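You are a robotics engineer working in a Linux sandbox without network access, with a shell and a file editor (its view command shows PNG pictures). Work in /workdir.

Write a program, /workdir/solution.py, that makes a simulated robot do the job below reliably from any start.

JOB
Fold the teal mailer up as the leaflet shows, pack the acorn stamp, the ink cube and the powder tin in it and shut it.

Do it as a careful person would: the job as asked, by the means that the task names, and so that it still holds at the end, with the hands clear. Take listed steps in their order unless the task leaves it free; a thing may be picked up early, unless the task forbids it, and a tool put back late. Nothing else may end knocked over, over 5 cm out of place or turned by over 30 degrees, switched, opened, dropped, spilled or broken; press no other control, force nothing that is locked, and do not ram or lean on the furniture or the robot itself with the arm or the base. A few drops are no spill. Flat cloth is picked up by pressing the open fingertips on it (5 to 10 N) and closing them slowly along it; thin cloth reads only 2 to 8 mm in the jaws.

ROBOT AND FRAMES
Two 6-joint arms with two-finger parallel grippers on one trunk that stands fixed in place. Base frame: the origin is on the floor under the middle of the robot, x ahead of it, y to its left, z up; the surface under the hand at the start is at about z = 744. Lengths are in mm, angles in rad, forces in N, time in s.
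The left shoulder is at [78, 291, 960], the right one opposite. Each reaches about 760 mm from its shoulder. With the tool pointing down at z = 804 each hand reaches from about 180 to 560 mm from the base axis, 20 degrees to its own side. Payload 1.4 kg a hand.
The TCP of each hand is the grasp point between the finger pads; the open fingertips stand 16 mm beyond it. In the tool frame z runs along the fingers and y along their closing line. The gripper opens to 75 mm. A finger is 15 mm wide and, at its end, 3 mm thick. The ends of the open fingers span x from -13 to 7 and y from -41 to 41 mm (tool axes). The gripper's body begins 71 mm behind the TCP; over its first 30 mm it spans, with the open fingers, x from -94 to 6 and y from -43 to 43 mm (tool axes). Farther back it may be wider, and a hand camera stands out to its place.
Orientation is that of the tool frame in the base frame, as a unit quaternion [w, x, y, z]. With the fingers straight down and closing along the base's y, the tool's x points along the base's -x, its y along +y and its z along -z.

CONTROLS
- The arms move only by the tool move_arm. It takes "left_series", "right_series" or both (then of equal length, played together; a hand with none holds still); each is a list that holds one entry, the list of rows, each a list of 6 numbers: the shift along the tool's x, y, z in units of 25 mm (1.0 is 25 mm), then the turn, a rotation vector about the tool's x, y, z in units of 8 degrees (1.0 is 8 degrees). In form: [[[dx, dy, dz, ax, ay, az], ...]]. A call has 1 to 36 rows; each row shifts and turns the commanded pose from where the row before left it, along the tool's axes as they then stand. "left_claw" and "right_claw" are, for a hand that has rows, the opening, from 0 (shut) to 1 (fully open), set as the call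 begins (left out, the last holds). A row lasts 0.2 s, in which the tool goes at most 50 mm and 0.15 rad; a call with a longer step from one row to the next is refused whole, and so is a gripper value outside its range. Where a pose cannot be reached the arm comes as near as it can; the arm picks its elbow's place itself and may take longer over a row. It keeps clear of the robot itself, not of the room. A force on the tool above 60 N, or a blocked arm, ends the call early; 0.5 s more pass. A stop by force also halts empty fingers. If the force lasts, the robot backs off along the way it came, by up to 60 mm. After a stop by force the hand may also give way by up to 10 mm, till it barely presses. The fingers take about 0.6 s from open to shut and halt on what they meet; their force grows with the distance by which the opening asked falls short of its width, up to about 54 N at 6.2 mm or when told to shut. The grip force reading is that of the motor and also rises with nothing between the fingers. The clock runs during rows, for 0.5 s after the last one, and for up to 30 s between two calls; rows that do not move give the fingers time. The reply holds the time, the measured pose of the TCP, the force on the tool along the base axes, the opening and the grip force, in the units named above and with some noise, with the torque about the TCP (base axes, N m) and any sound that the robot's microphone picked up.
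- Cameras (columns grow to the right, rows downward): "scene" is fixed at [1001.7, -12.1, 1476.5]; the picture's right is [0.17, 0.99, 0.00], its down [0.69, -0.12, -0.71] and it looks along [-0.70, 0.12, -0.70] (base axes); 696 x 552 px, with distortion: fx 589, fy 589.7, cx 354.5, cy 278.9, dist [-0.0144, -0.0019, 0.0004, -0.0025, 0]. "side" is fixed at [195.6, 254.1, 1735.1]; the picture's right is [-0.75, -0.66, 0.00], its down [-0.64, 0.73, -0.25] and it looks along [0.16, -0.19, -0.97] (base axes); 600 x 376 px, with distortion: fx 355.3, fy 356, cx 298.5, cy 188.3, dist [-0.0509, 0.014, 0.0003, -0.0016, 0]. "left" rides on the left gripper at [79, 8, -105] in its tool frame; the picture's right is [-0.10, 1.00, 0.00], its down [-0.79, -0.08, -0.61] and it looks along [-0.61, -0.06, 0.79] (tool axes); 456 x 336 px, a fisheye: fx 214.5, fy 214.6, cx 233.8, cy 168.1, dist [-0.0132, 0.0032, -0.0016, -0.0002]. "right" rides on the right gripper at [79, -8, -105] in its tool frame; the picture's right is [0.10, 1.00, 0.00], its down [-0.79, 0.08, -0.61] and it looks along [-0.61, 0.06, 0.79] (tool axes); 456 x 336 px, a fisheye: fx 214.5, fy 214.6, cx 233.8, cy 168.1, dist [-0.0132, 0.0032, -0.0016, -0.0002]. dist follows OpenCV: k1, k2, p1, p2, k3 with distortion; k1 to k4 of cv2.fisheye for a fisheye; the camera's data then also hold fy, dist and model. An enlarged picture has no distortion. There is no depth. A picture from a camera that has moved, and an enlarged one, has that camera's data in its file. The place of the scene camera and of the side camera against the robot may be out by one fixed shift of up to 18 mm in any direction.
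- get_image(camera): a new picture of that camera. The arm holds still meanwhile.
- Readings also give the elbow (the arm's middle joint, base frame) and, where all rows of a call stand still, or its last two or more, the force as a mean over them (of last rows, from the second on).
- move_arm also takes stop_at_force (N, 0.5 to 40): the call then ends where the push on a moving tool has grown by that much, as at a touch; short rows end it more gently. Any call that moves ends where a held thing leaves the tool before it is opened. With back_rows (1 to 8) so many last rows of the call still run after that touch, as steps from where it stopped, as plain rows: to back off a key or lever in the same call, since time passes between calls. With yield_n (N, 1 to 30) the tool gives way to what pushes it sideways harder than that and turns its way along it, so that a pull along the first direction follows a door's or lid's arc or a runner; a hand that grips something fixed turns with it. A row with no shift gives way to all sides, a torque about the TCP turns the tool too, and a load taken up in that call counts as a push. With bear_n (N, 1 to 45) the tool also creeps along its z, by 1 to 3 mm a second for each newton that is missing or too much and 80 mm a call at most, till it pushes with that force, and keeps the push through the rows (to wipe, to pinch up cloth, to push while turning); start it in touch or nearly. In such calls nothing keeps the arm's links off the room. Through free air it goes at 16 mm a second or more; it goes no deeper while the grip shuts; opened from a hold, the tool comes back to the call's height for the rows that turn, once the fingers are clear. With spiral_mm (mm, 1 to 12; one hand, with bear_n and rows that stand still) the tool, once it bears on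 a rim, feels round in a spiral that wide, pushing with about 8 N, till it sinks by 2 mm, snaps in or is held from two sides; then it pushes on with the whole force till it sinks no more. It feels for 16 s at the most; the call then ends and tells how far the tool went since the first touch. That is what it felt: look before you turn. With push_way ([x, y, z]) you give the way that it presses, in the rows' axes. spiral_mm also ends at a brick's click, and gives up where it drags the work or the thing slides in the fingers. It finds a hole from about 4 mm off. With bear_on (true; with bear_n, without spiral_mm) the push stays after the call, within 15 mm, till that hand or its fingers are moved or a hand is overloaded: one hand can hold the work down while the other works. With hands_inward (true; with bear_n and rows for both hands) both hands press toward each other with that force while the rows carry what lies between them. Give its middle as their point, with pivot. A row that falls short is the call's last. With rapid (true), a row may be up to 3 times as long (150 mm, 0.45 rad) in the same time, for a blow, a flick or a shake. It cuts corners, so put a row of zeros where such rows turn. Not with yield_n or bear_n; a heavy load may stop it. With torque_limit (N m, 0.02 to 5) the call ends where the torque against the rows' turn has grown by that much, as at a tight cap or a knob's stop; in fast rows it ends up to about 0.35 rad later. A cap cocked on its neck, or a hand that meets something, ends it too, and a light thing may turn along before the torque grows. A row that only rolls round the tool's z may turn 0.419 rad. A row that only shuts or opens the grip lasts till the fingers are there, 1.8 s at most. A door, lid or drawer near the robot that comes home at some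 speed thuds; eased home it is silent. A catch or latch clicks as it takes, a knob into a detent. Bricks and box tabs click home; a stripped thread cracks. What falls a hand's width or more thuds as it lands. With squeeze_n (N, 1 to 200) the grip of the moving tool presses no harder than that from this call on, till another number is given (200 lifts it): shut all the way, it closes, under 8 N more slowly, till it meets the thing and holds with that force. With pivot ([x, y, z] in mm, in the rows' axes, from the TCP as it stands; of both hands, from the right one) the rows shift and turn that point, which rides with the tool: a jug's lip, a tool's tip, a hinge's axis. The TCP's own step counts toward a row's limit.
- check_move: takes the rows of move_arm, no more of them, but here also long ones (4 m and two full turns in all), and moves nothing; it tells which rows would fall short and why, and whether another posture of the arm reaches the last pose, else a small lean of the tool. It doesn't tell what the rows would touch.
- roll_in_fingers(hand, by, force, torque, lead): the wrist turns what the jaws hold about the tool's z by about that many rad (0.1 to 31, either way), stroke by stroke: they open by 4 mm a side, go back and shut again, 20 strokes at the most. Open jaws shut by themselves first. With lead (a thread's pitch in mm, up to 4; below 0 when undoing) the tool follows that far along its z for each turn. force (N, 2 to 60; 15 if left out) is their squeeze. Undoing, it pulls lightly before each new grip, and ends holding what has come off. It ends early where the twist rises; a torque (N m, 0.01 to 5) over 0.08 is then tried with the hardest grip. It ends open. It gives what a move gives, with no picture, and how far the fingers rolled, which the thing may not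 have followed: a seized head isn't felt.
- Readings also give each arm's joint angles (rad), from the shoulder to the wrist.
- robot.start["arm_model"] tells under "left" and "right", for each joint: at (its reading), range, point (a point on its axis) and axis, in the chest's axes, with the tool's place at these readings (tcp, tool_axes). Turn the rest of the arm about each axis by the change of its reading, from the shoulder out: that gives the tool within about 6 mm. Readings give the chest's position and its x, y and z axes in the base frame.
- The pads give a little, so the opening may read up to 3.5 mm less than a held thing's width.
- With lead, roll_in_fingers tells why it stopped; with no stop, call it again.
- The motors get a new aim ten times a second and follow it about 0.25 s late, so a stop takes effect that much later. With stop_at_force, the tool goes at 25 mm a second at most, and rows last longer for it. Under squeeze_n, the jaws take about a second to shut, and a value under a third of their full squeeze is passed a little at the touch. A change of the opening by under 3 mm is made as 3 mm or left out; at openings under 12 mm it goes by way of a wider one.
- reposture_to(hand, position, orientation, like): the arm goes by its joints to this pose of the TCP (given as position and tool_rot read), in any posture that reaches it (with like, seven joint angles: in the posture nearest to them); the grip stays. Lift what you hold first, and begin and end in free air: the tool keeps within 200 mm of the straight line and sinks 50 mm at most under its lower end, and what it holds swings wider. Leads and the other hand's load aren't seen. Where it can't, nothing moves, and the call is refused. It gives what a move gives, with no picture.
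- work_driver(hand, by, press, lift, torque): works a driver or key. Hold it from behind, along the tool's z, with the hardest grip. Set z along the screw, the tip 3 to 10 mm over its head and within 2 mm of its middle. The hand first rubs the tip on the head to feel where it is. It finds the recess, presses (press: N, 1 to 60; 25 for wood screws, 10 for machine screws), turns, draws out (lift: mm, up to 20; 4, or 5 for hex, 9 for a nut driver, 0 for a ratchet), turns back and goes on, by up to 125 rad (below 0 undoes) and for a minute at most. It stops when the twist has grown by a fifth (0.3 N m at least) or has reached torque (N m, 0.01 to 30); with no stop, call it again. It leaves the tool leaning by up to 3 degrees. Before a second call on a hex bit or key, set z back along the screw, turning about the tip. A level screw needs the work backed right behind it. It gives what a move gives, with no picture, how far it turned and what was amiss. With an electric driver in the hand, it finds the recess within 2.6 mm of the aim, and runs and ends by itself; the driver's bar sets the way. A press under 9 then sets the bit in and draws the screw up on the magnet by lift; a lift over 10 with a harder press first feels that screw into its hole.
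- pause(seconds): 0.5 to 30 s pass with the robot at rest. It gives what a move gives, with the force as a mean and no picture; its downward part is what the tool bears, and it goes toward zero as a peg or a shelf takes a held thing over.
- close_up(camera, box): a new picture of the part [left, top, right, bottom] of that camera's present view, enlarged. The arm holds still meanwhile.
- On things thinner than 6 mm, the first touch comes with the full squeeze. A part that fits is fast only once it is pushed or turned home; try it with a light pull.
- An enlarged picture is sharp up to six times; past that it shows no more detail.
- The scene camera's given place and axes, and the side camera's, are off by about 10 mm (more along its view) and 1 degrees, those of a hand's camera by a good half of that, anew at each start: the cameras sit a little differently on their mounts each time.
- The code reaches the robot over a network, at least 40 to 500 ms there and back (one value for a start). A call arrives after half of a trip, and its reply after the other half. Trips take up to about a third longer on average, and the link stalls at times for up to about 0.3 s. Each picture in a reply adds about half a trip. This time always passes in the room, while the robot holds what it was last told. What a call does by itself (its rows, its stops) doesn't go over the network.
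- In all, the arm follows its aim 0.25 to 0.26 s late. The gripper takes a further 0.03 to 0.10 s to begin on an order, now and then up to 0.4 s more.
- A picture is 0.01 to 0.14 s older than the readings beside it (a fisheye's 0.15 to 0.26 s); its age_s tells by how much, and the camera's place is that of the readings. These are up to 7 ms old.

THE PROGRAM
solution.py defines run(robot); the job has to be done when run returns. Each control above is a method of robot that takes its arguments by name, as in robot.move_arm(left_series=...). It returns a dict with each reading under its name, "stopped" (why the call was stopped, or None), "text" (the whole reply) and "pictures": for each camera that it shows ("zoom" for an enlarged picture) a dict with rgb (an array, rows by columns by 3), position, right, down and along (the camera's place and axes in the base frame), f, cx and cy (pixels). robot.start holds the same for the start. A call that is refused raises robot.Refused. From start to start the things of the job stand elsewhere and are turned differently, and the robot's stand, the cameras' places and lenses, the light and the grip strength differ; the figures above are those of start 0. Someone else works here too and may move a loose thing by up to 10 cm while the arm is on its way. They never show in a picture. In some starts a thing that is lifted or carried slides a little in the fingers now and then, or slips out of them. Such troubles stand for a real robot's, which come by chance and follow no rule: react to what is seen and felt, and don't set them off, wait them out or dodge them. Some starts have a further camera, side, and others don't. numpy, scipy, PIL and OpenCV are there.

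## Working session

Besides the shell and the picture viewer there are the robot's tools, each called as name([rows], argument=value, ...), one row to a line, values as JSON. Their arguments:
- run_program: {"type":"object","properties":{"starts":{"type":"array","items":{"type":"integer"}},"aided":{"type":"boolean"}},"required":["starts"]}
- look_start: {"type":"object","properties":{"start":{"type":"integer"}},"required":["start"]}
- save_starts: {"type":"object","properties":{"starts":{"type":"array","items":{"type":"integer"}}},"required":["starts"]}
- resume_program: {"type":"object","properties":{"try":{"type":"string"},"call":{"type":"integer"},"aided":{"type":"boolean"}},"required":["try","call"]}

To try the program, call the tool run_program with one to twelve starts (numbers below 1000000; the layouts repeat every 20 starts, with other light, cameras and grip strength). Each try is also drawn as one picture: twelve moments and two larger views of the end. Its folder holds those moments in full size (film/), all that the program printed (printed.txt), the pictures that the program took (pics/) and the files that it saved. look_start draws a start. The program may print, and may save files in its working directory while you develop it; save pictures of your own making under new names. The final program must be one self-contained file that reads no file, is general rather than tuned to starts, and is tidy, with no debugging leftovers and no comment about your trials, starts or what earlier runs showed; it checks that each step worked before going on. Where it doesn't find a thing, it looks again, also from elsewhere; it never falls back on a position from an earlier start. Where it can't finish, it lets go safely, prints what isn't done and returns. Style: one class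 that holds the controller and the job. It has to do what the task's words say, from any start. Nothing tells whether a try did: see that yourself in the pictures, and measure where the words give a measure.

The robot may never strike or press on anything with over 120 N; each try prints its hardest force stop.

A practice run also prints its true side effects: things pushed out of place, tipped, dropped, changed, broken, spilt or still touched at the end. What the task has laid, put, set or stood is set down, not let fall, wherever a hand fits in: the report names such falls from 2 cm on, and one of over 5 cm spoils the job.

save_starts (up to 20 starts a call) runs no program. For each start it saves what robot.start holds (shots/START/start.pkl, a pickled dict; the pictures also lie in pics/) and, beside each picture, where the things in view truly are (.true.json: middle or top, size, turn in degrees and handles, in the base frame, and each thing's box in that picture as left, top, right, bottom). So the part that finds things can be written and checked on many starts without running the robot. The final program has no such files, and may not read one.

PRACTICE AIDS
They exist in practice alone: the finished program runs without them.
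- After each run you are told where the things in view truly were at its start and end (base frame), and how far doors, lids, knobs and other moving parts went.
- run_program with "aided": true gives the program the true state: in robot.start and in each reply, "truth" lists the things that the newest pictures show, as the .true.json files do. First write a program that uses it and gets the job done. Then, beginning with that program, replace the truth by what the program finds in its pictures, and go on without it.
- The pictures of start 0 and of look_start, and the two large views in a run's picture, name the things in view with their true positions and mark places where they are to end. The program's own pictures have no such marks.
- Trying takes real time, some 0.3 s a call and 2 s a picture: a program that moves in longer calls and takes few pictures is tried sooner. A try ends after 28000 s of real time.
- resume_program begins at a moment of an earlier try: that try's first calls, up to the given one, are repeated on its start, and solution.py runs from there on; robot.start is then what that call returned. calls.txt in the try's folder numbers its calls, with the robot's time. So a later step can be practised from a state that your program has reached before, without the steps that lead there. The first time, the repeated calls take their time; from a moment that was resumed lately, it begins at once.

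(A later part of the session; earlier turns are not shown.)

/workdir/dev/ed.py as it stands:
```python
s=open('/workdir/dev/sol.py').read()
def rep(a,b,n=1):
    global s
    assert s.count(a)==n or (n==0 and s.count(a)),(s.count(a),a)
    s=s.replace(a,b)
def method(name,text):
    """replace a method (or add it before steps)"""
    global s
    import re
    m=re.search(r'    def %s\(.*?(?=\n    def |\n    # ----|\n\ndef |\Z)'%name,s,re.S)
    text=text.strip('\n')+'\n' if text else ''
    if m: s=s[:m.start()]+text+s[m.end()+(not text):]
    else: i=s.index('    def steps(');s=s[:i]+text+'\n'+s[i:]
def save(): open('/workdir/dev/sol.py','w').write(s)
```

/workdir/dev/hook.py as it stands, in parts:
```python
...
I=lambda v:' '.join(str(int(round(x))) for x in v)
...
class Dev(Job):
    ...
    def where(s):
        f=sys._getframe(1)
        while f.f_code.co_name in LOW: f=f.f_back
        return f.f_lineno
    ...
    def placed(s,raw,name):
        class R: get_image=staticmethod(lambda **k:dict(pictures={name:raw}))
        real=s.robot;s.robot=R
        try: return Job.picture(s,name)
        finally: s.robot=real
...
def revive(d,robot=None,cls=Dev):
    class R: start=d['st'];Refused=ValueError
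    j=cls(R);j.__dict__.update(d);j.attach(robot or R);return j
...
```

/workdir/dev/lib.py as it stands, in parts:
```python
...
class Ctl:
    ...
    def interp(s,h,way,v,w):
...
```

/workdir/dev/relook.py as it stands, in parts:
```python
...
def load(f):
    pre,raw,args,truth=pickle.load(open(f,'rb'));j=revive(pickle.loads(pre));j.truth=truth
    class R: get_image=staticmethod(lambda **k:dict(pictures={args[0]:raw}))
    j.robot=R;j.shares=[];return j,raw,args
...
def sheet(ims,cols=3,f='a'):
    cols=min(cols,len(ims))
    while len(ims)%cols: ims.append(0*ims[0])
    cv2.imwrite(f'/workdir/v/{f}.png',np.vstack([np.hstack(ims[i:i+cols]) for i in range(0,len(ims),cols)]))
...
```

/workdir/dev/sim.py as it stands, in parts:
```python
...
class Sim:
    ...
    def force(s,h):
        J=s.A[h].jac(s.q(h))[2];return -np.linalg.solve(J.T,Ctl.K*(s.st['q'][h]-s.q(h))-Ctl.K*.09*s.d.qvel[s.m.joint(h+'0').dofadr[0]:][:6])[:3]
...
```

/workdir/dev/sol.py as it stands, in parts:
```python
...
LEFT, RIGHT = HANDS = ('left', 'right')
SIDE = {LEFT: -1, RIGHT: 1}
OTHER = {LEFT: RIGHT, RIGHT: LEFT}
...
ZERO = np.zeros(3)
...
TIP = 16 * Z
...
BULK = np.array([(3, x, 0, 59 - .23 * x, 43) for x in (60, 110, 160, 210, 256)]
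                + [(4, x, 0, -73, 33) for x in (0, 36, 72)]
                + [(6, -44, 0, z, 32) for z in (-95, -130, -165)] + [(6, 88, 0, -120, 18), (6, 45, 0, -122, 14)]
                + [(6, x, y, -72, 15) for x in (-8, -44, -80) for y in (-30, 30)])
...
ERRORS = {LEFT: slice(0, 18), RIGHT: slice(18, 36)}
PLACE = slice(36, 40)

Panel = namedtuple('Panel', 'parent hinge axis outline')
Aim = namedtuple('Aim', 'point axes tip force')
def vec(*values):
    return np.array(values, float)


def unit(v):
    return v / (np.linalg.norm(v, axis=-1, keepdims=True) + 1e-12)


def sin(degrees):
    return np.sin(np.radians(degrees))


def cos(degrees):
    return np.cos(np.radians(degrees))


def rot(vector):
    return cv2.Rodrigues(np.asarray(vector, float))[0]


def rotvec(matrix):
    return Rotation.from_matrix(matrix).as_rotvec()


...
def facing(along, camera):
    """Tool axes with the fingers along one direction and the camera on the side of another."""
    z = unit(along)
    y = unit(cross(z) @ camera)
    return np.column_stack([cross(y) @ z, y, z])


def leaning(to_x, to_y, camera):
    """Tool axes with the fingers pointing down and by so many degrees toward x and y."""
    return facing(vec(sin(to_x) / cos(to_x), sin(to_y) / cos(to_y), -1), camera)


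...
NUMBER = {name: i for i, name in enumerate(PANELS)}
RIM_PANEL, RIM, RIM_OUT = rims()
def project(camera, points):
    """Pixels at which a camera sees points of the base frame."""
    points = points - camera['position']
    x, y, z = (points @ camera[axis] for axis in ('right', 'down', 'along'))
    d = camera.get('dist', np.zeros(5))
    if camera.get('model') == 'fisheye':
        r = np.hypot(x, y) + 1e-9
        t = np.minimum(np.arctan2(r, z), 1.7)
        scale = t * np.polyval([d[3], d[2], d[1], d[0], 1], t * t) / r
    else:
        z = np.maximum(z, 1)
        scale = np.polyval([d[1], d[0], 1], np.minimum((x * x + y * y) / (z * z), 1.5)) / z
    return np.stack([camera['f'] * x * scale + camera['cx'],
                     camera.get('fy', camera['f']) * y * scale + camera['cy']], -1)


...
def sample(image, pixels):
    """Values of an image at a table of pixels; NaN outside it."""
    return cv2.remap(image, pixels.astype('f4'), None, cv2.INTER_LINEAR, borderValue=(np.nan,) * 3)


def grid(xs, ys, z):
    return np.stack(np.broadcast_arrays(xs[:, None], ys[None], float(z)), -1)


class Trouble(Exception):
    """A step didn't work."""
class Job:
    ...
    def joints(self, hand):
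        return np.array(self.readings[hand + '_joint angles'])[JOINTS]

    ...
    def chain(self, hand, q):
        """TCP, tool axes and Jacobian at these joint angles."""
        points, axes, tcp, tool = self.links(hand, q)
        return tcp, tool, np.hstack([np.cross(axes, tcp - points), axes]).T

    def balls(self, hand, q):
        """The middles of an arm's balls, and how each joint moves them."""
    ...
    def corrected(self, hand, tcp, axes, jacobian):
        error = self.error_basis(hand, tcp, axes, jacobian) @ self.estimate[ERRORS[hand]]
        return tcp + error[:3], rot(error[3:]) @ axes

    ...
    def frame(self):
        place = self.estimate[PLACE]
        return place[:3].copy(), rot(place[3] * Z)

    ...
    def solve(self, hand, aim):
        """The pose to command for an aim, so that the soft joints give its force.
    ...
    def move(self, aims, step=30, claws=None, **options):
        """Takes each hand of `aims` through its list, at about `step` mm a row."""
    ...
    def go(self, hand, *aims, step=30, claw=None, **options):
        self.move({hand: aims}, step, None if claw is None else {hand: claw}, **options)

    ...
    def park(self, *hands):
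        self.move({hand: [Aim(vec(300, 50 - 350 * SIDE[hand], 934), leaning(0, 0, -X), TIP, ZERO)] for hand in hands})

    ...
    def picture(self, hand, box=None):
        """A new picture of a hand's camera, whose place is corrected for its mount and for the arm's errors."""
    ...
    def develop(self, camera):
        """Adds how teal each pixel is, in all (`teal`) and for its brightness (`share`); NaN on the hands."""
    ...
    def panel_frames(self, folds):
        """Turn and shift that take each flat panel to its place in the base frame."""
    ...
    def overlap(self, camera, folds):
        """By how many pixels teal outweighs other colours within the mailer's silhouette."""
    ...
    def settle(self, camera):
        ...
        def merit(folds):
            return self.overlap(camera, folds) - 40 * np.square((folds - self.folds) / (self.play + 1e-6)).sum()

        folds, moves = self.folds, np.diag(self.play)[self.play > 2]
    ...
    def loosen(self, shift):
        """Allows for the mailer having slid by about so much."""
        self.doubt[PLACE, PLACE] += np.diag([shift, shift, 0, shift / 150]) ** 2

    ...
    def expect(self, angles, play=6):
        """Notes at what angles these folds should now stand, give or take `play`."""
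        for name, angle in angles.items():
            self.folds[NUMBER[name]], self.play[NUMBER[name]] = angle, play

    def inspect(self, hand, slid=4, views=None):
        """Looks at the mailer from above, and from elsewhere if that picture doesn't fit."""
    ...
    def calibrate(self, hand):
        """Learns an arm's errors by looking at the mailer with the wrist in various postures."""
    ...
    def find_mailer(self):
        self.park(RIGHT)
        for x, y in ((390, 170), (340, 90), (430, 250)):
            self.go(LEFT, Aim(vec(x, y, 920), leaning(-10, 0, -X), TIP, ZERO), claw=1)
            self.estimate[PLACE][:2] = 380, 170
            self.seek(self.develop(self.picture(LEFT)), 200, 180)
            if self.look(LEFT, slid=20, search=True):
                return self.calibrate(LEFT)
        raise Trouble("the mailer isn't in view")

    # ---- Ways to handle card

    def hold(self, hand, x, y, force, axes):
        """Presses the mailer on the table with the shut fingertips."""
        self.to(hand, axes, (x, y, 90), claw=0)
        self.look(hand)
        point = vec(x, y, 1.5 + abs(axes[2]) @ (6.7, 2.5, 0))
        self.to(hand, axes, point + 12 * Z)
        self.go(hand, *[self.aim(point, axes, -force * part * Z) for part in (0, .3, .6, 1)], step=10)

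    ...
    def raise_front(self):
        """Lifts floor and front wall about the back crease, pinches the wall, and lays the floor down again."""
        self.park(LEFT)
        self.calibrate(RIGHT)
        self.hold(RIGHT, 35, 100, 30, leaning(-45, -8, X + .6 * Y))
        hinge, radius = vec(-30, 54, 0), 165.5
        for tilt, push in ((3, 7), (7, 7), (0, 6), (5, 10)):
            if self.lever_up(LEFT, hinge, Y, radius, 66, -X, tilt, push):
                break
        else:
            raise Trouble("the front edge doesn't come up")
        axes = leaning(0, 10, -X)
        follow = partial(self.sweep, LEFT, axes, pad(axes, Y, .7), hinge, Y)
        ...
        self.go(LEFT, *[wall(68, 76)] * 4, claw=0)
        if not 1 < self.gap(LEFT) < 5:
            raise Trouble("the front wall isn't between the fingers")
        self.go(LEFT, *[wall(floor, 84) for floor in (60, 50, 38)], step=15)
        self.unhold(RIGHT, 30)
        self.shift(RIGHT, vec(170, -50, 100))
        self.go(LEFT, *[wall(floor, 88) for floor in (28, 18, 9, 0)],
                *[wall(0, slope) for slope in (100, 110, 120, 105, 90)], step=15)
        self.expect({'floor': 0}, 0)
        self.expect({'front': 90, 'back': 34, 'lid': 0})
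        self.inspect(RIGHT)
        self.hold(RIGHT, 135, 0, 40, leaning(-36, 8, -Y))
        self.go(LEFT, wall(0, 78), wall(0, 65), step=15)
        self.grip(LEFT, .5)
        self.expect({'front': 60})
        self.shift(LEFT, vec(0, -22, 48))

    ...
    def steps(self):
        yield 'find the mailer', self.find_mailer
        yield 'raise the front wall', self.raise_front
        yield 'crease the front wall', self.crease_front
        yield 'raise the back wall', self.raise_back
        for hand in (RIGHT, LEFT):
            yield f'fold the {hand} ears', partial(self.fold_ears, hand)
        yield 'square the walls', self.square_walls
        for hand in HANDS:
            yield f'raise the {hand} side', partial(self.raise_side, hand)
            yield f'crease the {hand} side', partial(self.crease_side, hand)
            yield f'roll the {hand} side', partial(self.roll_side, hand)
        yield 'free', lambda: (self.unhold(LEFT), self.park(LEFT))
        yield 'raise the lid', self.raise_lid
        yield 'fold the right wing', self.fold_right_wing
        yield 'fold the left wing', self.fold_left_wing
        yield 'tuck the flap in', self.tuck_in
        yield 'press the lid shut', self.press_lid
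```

View /workdir/v/a.png

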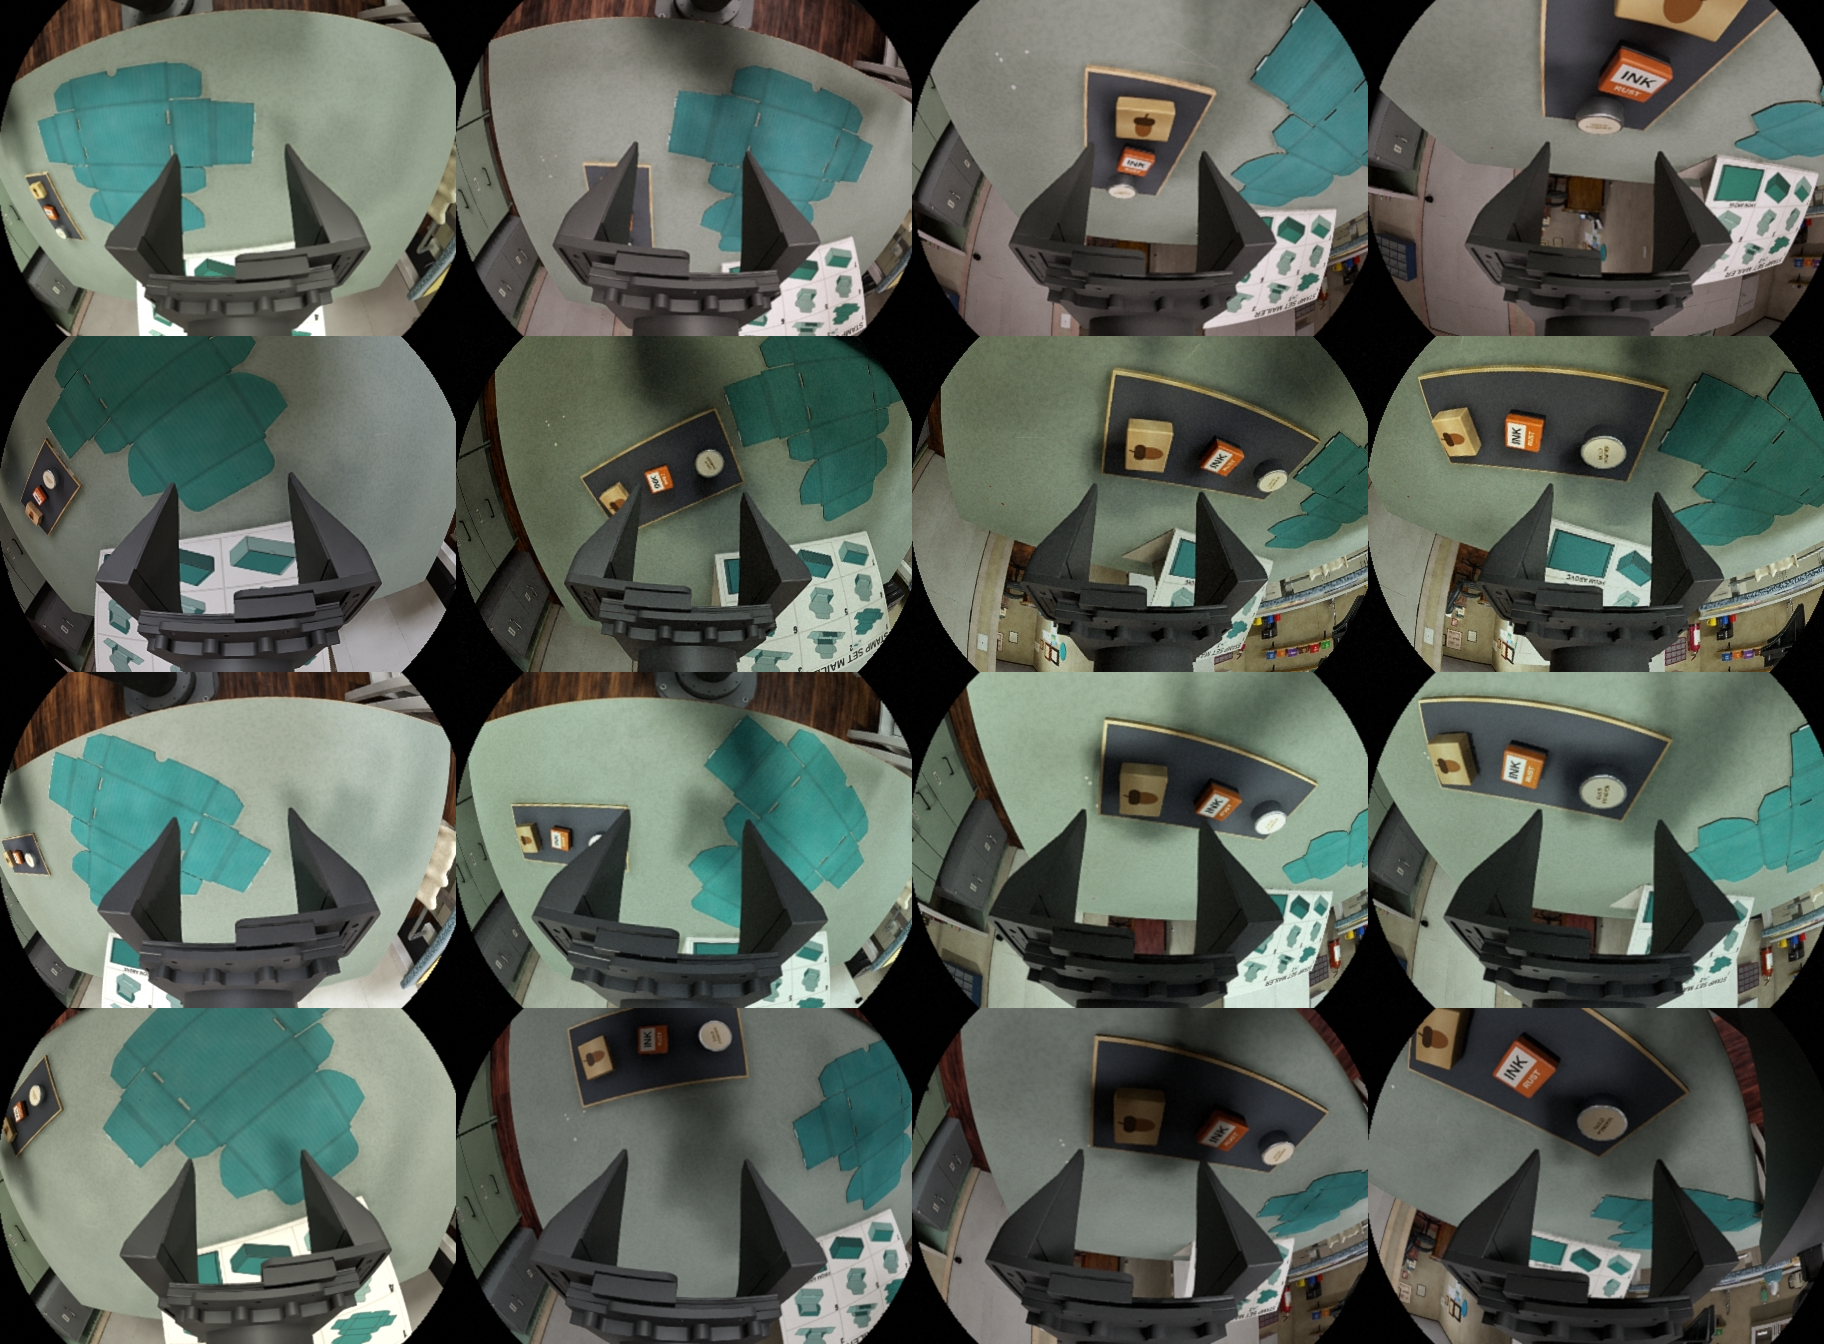

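```bash
cd /workdir/dev && python - <<'E'
from ed import *
rep('''    # ---- Ways to handle card
''','''    # ---- Making room

    def chart(self, cameras):
        """Maps how far each spot of the table is from any sharp edge but the mailer's own."""
        origin, turn = self.frame()
        spots = grid(*CHART, origin[2] - 1.5)
        sharpness = []
        for camera in cameras:
            light = np.log(cv2.GaussianBlur(camera['smooth'], (3, 3), 0) + 15)
            slope = np.hypot(*np.gradient(light, axis=(0, 1))).max(2)
            near = np.linalg.norm(spots - camera['position'], axis=2) < 620
            sharpness.append(np.where(near, sample(slope, project(camera, spots)), np.nan))
        edge = 2 * (np.array(sharpness) > .035).sum(0) >= np.maximum(np.isfinite(sharpness).sum(0), 1)
        u, v = np.moveaxis(np.clip(2 * (spots - origin) @ turn[:, :2] + 600, 0, 1199).astype(int), 2, 0)
        edge &= cv2.distanceTransform((self.labels[v, u] == 255).astype('u1'), cv2.DIST_L2, 5) > 5
        _, parts, sizes, _ = cv2.connectedComponentsWithStats(edge.astype('u1'))
        edge &= sizes[parts, cv2.CC_STAT_AREA] > 60
        self.room = 2 * cv2.distanceTransform((~edge).astype('u1'), cv2.DIST_L2, 5)

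    def clearance(self, places, outline):
        """The room round an outline at each of these places (x, y, yaw in degrees)."""
        x, y, yaw = places.T[..., None]
        x, y = (x + outline[:, 0] * cos(yaw) - outline[:, 1] * sin(yaw),
                y + outline[:, 0] * sin(yaw) + outline[:, 1] * cos(yaw))
        return self.room[tuple(np.clip((value - span[0]) / 2, 0, len(span) - 1).astype(int)
                               for value, span in zip((x, y), CHART))].min(1)

    def place(self):
        x, y, _, yaw = self.estimate[PLACE]
        return vec(x, y, (np.degrees(yaw) + 270) % 360 - 270)

    def best_place(self, outline, wish, spread):
        """The place nearest to `wish` that has room for this outline, and a free way there."""
        places = np.stack(np.meshgrid(np.arange(260, 470, 5.), np.arange(40, 280, 10.), np.arange(-112, -58, 4.)), -1)
        places = np.vstack([self.place(), places.reshape(-1, 3)])
        cost = np.square((places - wish) / spread).sum(1)
        cost += np.interp(self.clearance(places, outline), [2, 4, 10, 22], [200, 6, 1.5, 0])
        for part in (.35, .7):
            cost += 20 * (self.clearance(places[0] + part * (places - places[0]), outline) < 2)
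        return places[cost.argmin()]

    # ---- Ways to handle card
''')
rep('''PLACE = slice(36, 40)
''','''PLACE = slice(36, 40)
CHART = np.arange(130, 860, 2.), np.arange(-300, 600, 2.)    # the x and y of the table that are mapped
''')
save()
E
cat > t_sv.py <<'E'
from relook import *
ims=[]
for f in sorted(glob.glob('/workdir/runs/061*/data.pkl')):
    st,D=pickle.load(open(f,'rb'));j=revive(st);C=[]
    for i in (2,3,4,8):
        k,raw,a=load(f[:-8]+f'look{i:03d}.pkl');j.readings=k.readings;C.append(j.develop(j.placed(raw,a[0])))
    for _,c,j.readings in D[:3]: C.append(j.develop(c))
    t0=time.time();j.chart(C)
    flat=np.vstack([RIM,[(x,-128,0) for x in range(-45,-10,5)]]);up=np.clip(RIM,(-300,-70,0),(300,195,0))
    a=j.best_place(flat,vec(380,140,-84),vec(30,60,12));p0=j.place();j.estimate[PLACE][[0,1,3]]=a*[1,1,np.pi/180];b=j.best_place(up,vec(378,130,-84),vec(15,50,8))
    print(f,I(p0),'|',I(a),j.clearance(a[None],flat),I(b),j.clearance(b[None],up),time.time()-t0)
    im=cv2.cvtColor(np.clip(j.room*8,0,200).astype('u1'),cv2.COLOR_GRAY2BGR)
    for p,o,c in((p0,RIM,(255,0,0)),(a,flat,(0,0,255)),(b,up,(0,160,0))):
        for q in o@rot(np.radians(p[2])*Z).T+p: cv2.circle(im,(int(q[1]+300)//2,int(q[0]-130)//2),0,c,1)
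    ims.append(np.ascontiguousarray(im[::-1,::-1]))
sheet(ims,4)
E
OMP_NUM_THREADS=1 python t_sv.py
```

```text
/workdir/runs/061_start23/data.pkl 431 107 -96 | 410 80 -92 [22.] 380 130 -84 [30.] 1.836190938949585
/workdir/runs/061_start24/data.pkl 244 172 -64 | 280 190 -88 [10.] 345 230 -84 [10.] 1.5771689414978027
/workdir/runs/061_start25/data.pkl 444 137 -122 | 430 160 -72 [7.2] 385 130 -88 [26.] 1.551415205001831
/workdir/runs/061_start27/data.pkl 291 282 -55 | 291 282 -55 [8.] 415 160 -76 [6.4] 1.482069730758667
/workdir/runs/061_start29/data.pkl 404 278 -36 | 404 278 -36 [8.4] 360 270 -72 [10.] 1.4250452518463135
/workdir/runs/061_start31/data.pkl 503 142 -60 | 503 142 -60 [8.4] 420 230 -88 [4.] 1.437267541885376
/workdir/runs/061_start37/data.pkl 411 114 -121 | 415 180 -80 [10.] 380 130 -84 [22.] 1.397115707397461
```

View /workdir/v/a.png

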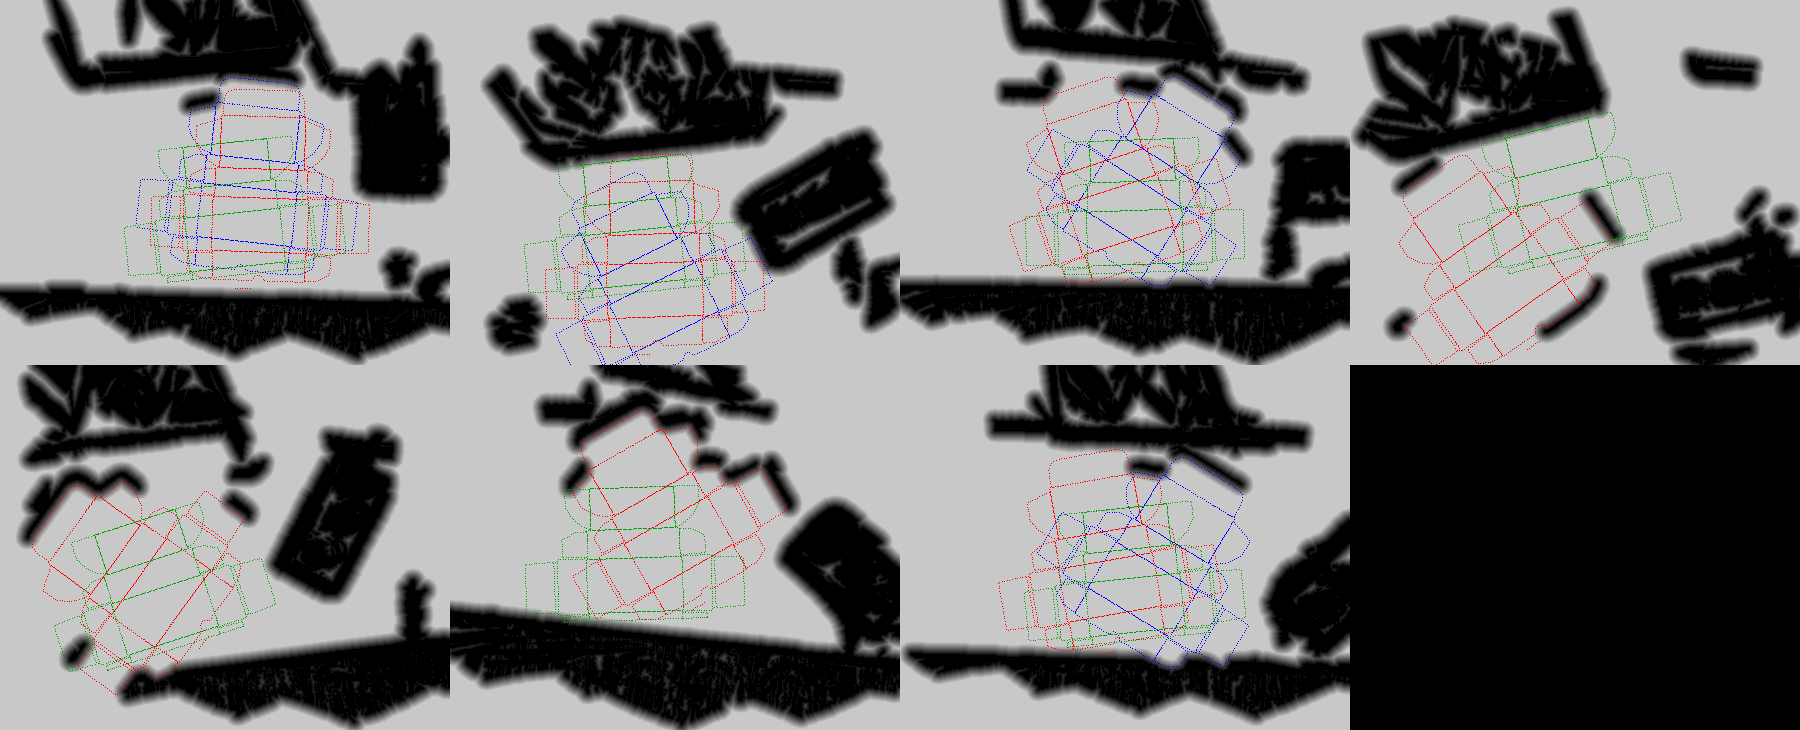

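```bash
cd /workdir/dev && python - <<'E'
from ed import *
method('overlap','''
    def silhouette(self, camera, folds):
        turns, shifts = (part[RIM_PANEL] for part in self.panel_frames(folds))
        pixels = np.round(16 * project(camera, np.einsum('nij,nj->ni', turns, RIM) + shifts)).astype('i4')
        inside = np.zeros(camera['share'].shape, 'u1')
        for number in NUMBER.values():
            cv2.fillPoly(inside, [pixels[RIM_PANEL == number]], 1, shift=4)
        return inside > 0
''')
rep('''            return self.overlap(camera, folds) - 40 * np.square((folds - self.folds) / (self.play + 1e-6)).sum()
''','''            stray = np.square((folds - self.folds) / (self.play + 1e-6)).sum()
            return np.nansum(camera['share'][self.silhouette(camera, folds)]) - 40 * stray
''')
method('chart','''
    def chart(self, cameras):
        """Maps how far each spot of the table is from any sharp edge but the mailer's own."""
        origin, turn = self.frame()
        spots = grid(*CHART, origin[2] - 1.5)
        u, v = np.moveaxis(np.clip(2 * (spots - origin) @ turn[:, :2] + 600, 0, 1199).astype(int), 2, 0)
        rooms = []
        for camera in cameras:
            light = (70 * np.log1p(cv2.GaussianBlur(camera['rgb'].astype('f4'), (0, 0), 1.3) / 15)).astype('u1')
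            seen = distance(np.isnan(camera['share'])) > 14
            edge = (cv2.Canny(light, 13, 22, L2gradient=True) > 0) & seen
            edge &= distance(self.silhouette(camera, self.folds)) > 4
            edge, seen = (sample(mask.astype('f4'), project(camera, spots)) > .2 for mask in (edge, seen))
            edge &= distance(self.labels[v, u] < 255) > 4
            _, parts, sizes, _ = cv2.connectedComponentsWithStats((distance(edge) < 2).astype('u1'))
            edge &= sizes[parts, 2:4].max(2) > 16
            seen &= np.linalg.norm(spots - camera['position'], axis=2) < 620
            rooms.append(np.where(seen, 2 * distance(edge), np.inf))
        self.room = np.take_along_axis(np.sort(rooms, 0), np.isfinite(rooms).sum(0)[None] // 2, 0)[0]
''')
rep('''def grid(xs, ys, z):''','''def distance(mask):
    """How many pixels each pixel lies from the mask."""
    return cv2.distanceTransform((~mask).astype('u1'), cv2.DIST_L2, 5).clip(0, 1e4)


def grid(xs, ys, z):''')
rep('''        if camera.get('model') == 'fisheye':
            rows,''','''        other = OTHER[camera['name']]
        for middle, radius in zip(self.balls(other, self.joints(other))[0], BULK[:, 4]):
            size = camera['f'] * (radius + 5) / np.linalg.norm(middle - camera['position'])
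            cv2.circle(hidden, project(camera, middle).astype(int).tolist(), int(size), 1, -1)
        if camera.get('model') == 'fisheye':
            rows,''')
save()
E
sed -i 's/sheet(ims,4)/sheet([cv2.resize(i,None,fx=.8,fy=.8,interpolation=cv2.INTER_AREA) for i in ims],4)/' t_sv.py; OMP_NUM_THREADS=1 python t_sv.py
```

```text
/workdir/runs/061_start23/data.pkl 431 107 -96 | 410 130 -88 [22.] 380 130 -84 [34.] 1.8344531059265137
/workdir/runs/061_start24/data.pkl 244 172 -64 | 285 190 -84 [10.4] 355 230 -84 [11.2] 1.6550254821777344
/workdir/runs/061_start25/data.pkl 444 137 -122 | 430 140 -88 [20.] 380 130 -88 [24.] 1.5598194599151611
/workdir/runs/061_start27/data.pkl 291 282 -55 | 350 160 -76 [10.4] 385 160 -84 [23.2] 1.5986895561218262
/workdir/runs/061_start29/data.pkl 404 278 -36 | 385 240 -92 [16.8] 370 200 -92 [14.] 1.4584805965423584
/workdir/runs/061_start31/data.pkl 503 142 -60 | 455 150 -84 [10.] 390 130 -96 [10.] 1.6773955821990967
/workdir/runs/061_start37/data.pkl 411 114 -121 | 415 140 -88 [18.] 380 130 -84 [30.] 1.55814528465271
```

View /workdir/v/a.png

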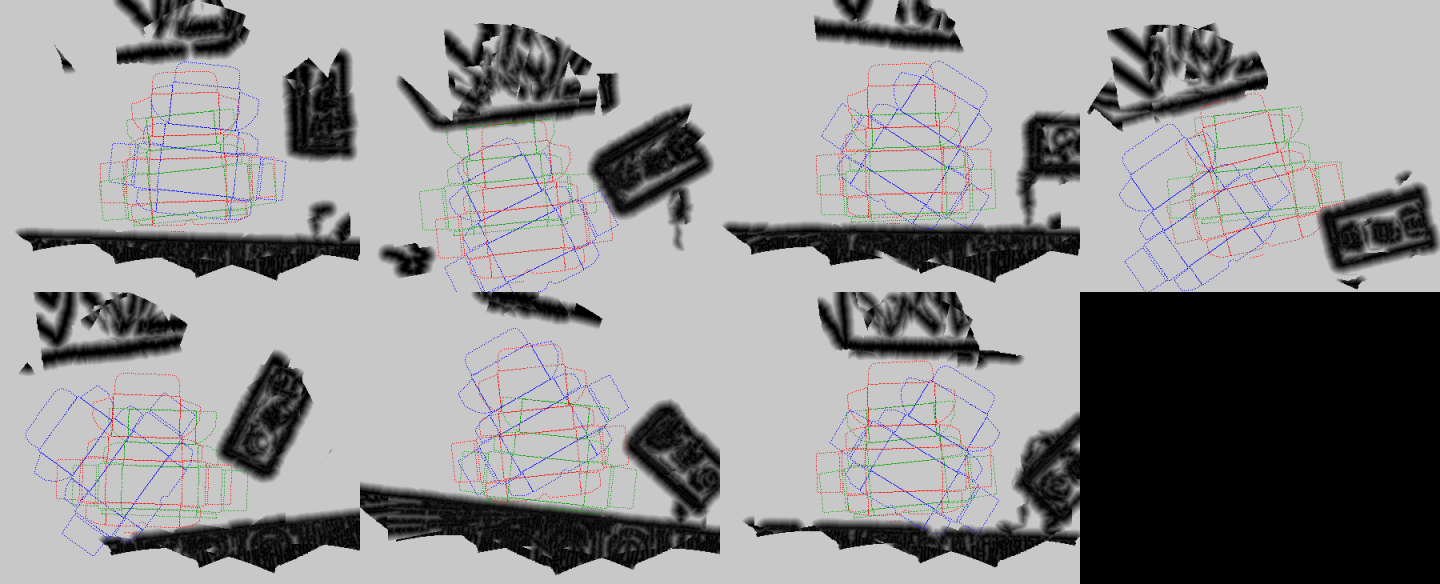

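```bash
cd /workdir/dev && python - <<'E'
from ed import *
rep('''    # ---- Ways to handle card
''','''    def survey(self):
        cameras = []
        for hand, places in ((RIGHT, (-70,)), (LEFT, (120, 320))):
            self.park(OTHER[hand])
            for y in places:
                for x, lean in ((350, -22), (440, 18)):
                    self.go(hand, Aim(vec(x, y, self.frame()[0][2] + 170), leaning(lean, 0, -X), TIP, ZERO), claw=0)
                    cameras.append(self.develop(self.picture(hand)))
        self.chart(cameras)

    def haul(self, hands, goal):
        """Slides the mailer over the table to a place, by the hands that pinch it or press on it."""
        origin, way = self.frame()[0], goal - self.place()
        shift, turn = way * (1, 1, 0), np.radians(way) * Z
        parts = np.linspace(0, 1, 3 + int(np.linalg.norm(way * (1, 1, 2)) / 12))
        aims = {}
        for hand in hands:
            aim = self.aims[hand]
            points = [origin + shift * t + rot(turn * t) @ (aim.point - origin) for t in parts]
            drags = -.4 * aim.force[2] * unit(np.gradient(points, axis=0))
            aims[hand] = [Aim(point, rot(turn * t * (len(hands) == 1)) @ aim.axes, aim.tip, aim.force + drag)
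                          for t, point, drag in zip(parts, points, drags)]
            aims[hand].append(aims[hand][-1]._replace(force=aim.force))
        self.move(aims, 15)
        self.estimate[PLACE] += [*shift, turn[2]]
        self.loosen(5)

    def reaching(self, hand, point):
        """Tool axes, in the base frame, with which a hand gets to a point on the table with ease."""
        way = (point - self.arms[hand]['point'][0]) * (1, 1, 0)
        lean = np.interp(np.linalg.norm(way), [380, 630], [0, 42])
        return facing(unit(way) * sin(lean) - Z * cos(lean), -way)

    def lay_out(self):
        """Slides the flat mailer under two fingertips to where both hands can work on it."""
        self.survey()
        goal = self.best_place(np.vstack([RIM, (-30, -128, 0)]), vec(385, 130, -86), vec(30, 60, 12))
        for _ in range(4):
            if np.linalg.norm((goal - self.place()) / (6, 12, 3)) < 1.5:
                return
            origin, turn = self.frame()
            aims = {}
            for hand, k in SIDE.items():
                spots = np.array([(k * x, y, 2) for x, y in ((115, -83), (125, 0), (115, 83), (70, 160))])
                ends = origin + spots @ turn.T, goal + spots @ rot(np.radians(goal[2]) * Z).T
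                point = ends[0][np.linalg.norm(np.array(ends)[..., :2] - (370, 110 - 180 * k), axis=2).max(0).argmin()]
                aims[hand] = Aim(point, self.reaching(hand, point), TIP, ZERO)
            above = {hand: [aim._replace(point=aim.point + 50 * Z)] for hand, aim in aims.items()}
            self.move(above, claws={LEFT: 0, RIGHT: 0})
            self.move({hand: [aim, aim._replace(force=-8 * Z)] for hand, aim in aims.items()}, 10)
            self.haul(HANDS, goal)
            self.move({hand: [aim._replace(force=ZERO), aim._replace(point=aim.point + 70 * Z, force=ZERO)]
                       for hand, aim in self.aims.items()})
            self.park(RIGHT)
            self.inspect(LEFT)
        if np.linalg.norm((goal - self.place()) / (6, 12, 3)) > 4:
            raise Trouble("the mailer doesn't slide into place")

    # ---- Ways to handle card
''')
rep('''        self.park(LEFT)
        self.calibrate(RIGHT)
        self.hold(RIGHT, 35, 100''','''        self.park(LEFT)
        self.hold(RIGHT, 35, 100''')
rep('''                return self.calibrate(LEFT)
        raise Trouble("the mailer isn't in view")
''','''                break
        else:
            raise Trouble("the mailer isn't in view")
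        self.calibrate(LEFT)
        self.park(LEFT)
        self.calibrate(RIGHT)
''')
rep('''        self.expect({'floor': 0}, 0)
''','''        self.haul([LEFT], self.best_place(RIM.clip((-230, -56, 0), (230, 195, 0)), vec(378, 130, -84), vec(15, 50, 8)))
        self.expect({'floor': 0}, 0)
''')
rep('''        yield 'raise the front wall', self.raise_front
''','''        yield 'lay the mailer out', self.lay_out
        yield 'raise the front wall', self.raise_front
''')
save()
E
cat > t_reach.py <<'E'
from relook import *
st,D=pickle.load(open('/workdir/runs/061_start23/data.pkl','rb'));j=revive(st);j.estimate[:36]=0;j.estimate[38]=742
def give(aim):
    j.posture[RIGHT]=j.arms[RIGHT]['at'].copy()
    for _ in range(2): j.solve(RIGHT,aim)
    t,R=j.corrected(RIGHT,*j.chain(RIGHT,j.posture[RIGHT]));return np.degrees(np.linalg.norm(rotvec(R@aim.axes.T)))+np.linalg.norm(t+R@aim.tip-aim.point)
for yaw in (-84,-100,-115):
  for x in (340,385):
    r=[]
    for y in (20,60,100,140,180):
        j.estimate[PLACE]=x,y,742,np.radians(yaw)
        r.append([next((l for l in range(15,70,5) if give(j.aim(vec(s,0,z),leaning(-l,0,X)))<3),99) for s,z in((-50,6),(-20,80),(0,6),(48,6))])
    print(yaw,x,r)
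for d in (480,520,560,600,640):
    r=[]
    for off in (0,15,30,45):
        w=vec(cos(15+off),sin(15+off),0);p=vec(60+d*cos(15),-300+d*sin(15),755)
        r.append(next((l for l in range(15,70,5) if give(Aim(p,facing(w*sin(l)-Z*cos(l),-w),TIP,ZERO))<3),99))
    print(d,r)
E
OMP_NUM_THREADS=1 python t_reach.py
```

```text
-84 340 [[15, 15, 15, 15], [15, 15, 15, 15], [15, 15, 15, 15], [20, 15, 15, 15], [30, 25, 15, 15]]
-84 385 [[15, 15, 15, 15], [15, 15, 15, 15], [15, 15, 15, 15], [25, 25, 15, 15], [35, 30, 25, 15]]
-100 340 [[15, 15, 15, 15], [15, 15, 15, 15], [15, 15, 15, 15], [20, 15, 15, 15], [25, 25, 15, 15]]
-100 385 [[15, 15, 15, 15], [15, 15, 15, 15], [20, 15, 15, 15], [25, 20, 15, 15], [35, 30, 20, 15]]
-115 340 [[15, 15, 15, 15], [15, 15, 15, 15], [15, 15, 15, 15], [20, 15, 15, 15], [25, 25, 15, 15]]
-115 385 [[15, 15, 15, 15], [15, 15, 15, 15], [20, 15, 15, 15], [25, 20, 15, 15], [35, 30, 20, 15]]
480 [15, 15, 15, 15]
520 [15, 15, 15, 15]
560 [15, 15, 20, 20]
600 [25, 25, 30, 30]
640 [35, 35, 40, 45]
```

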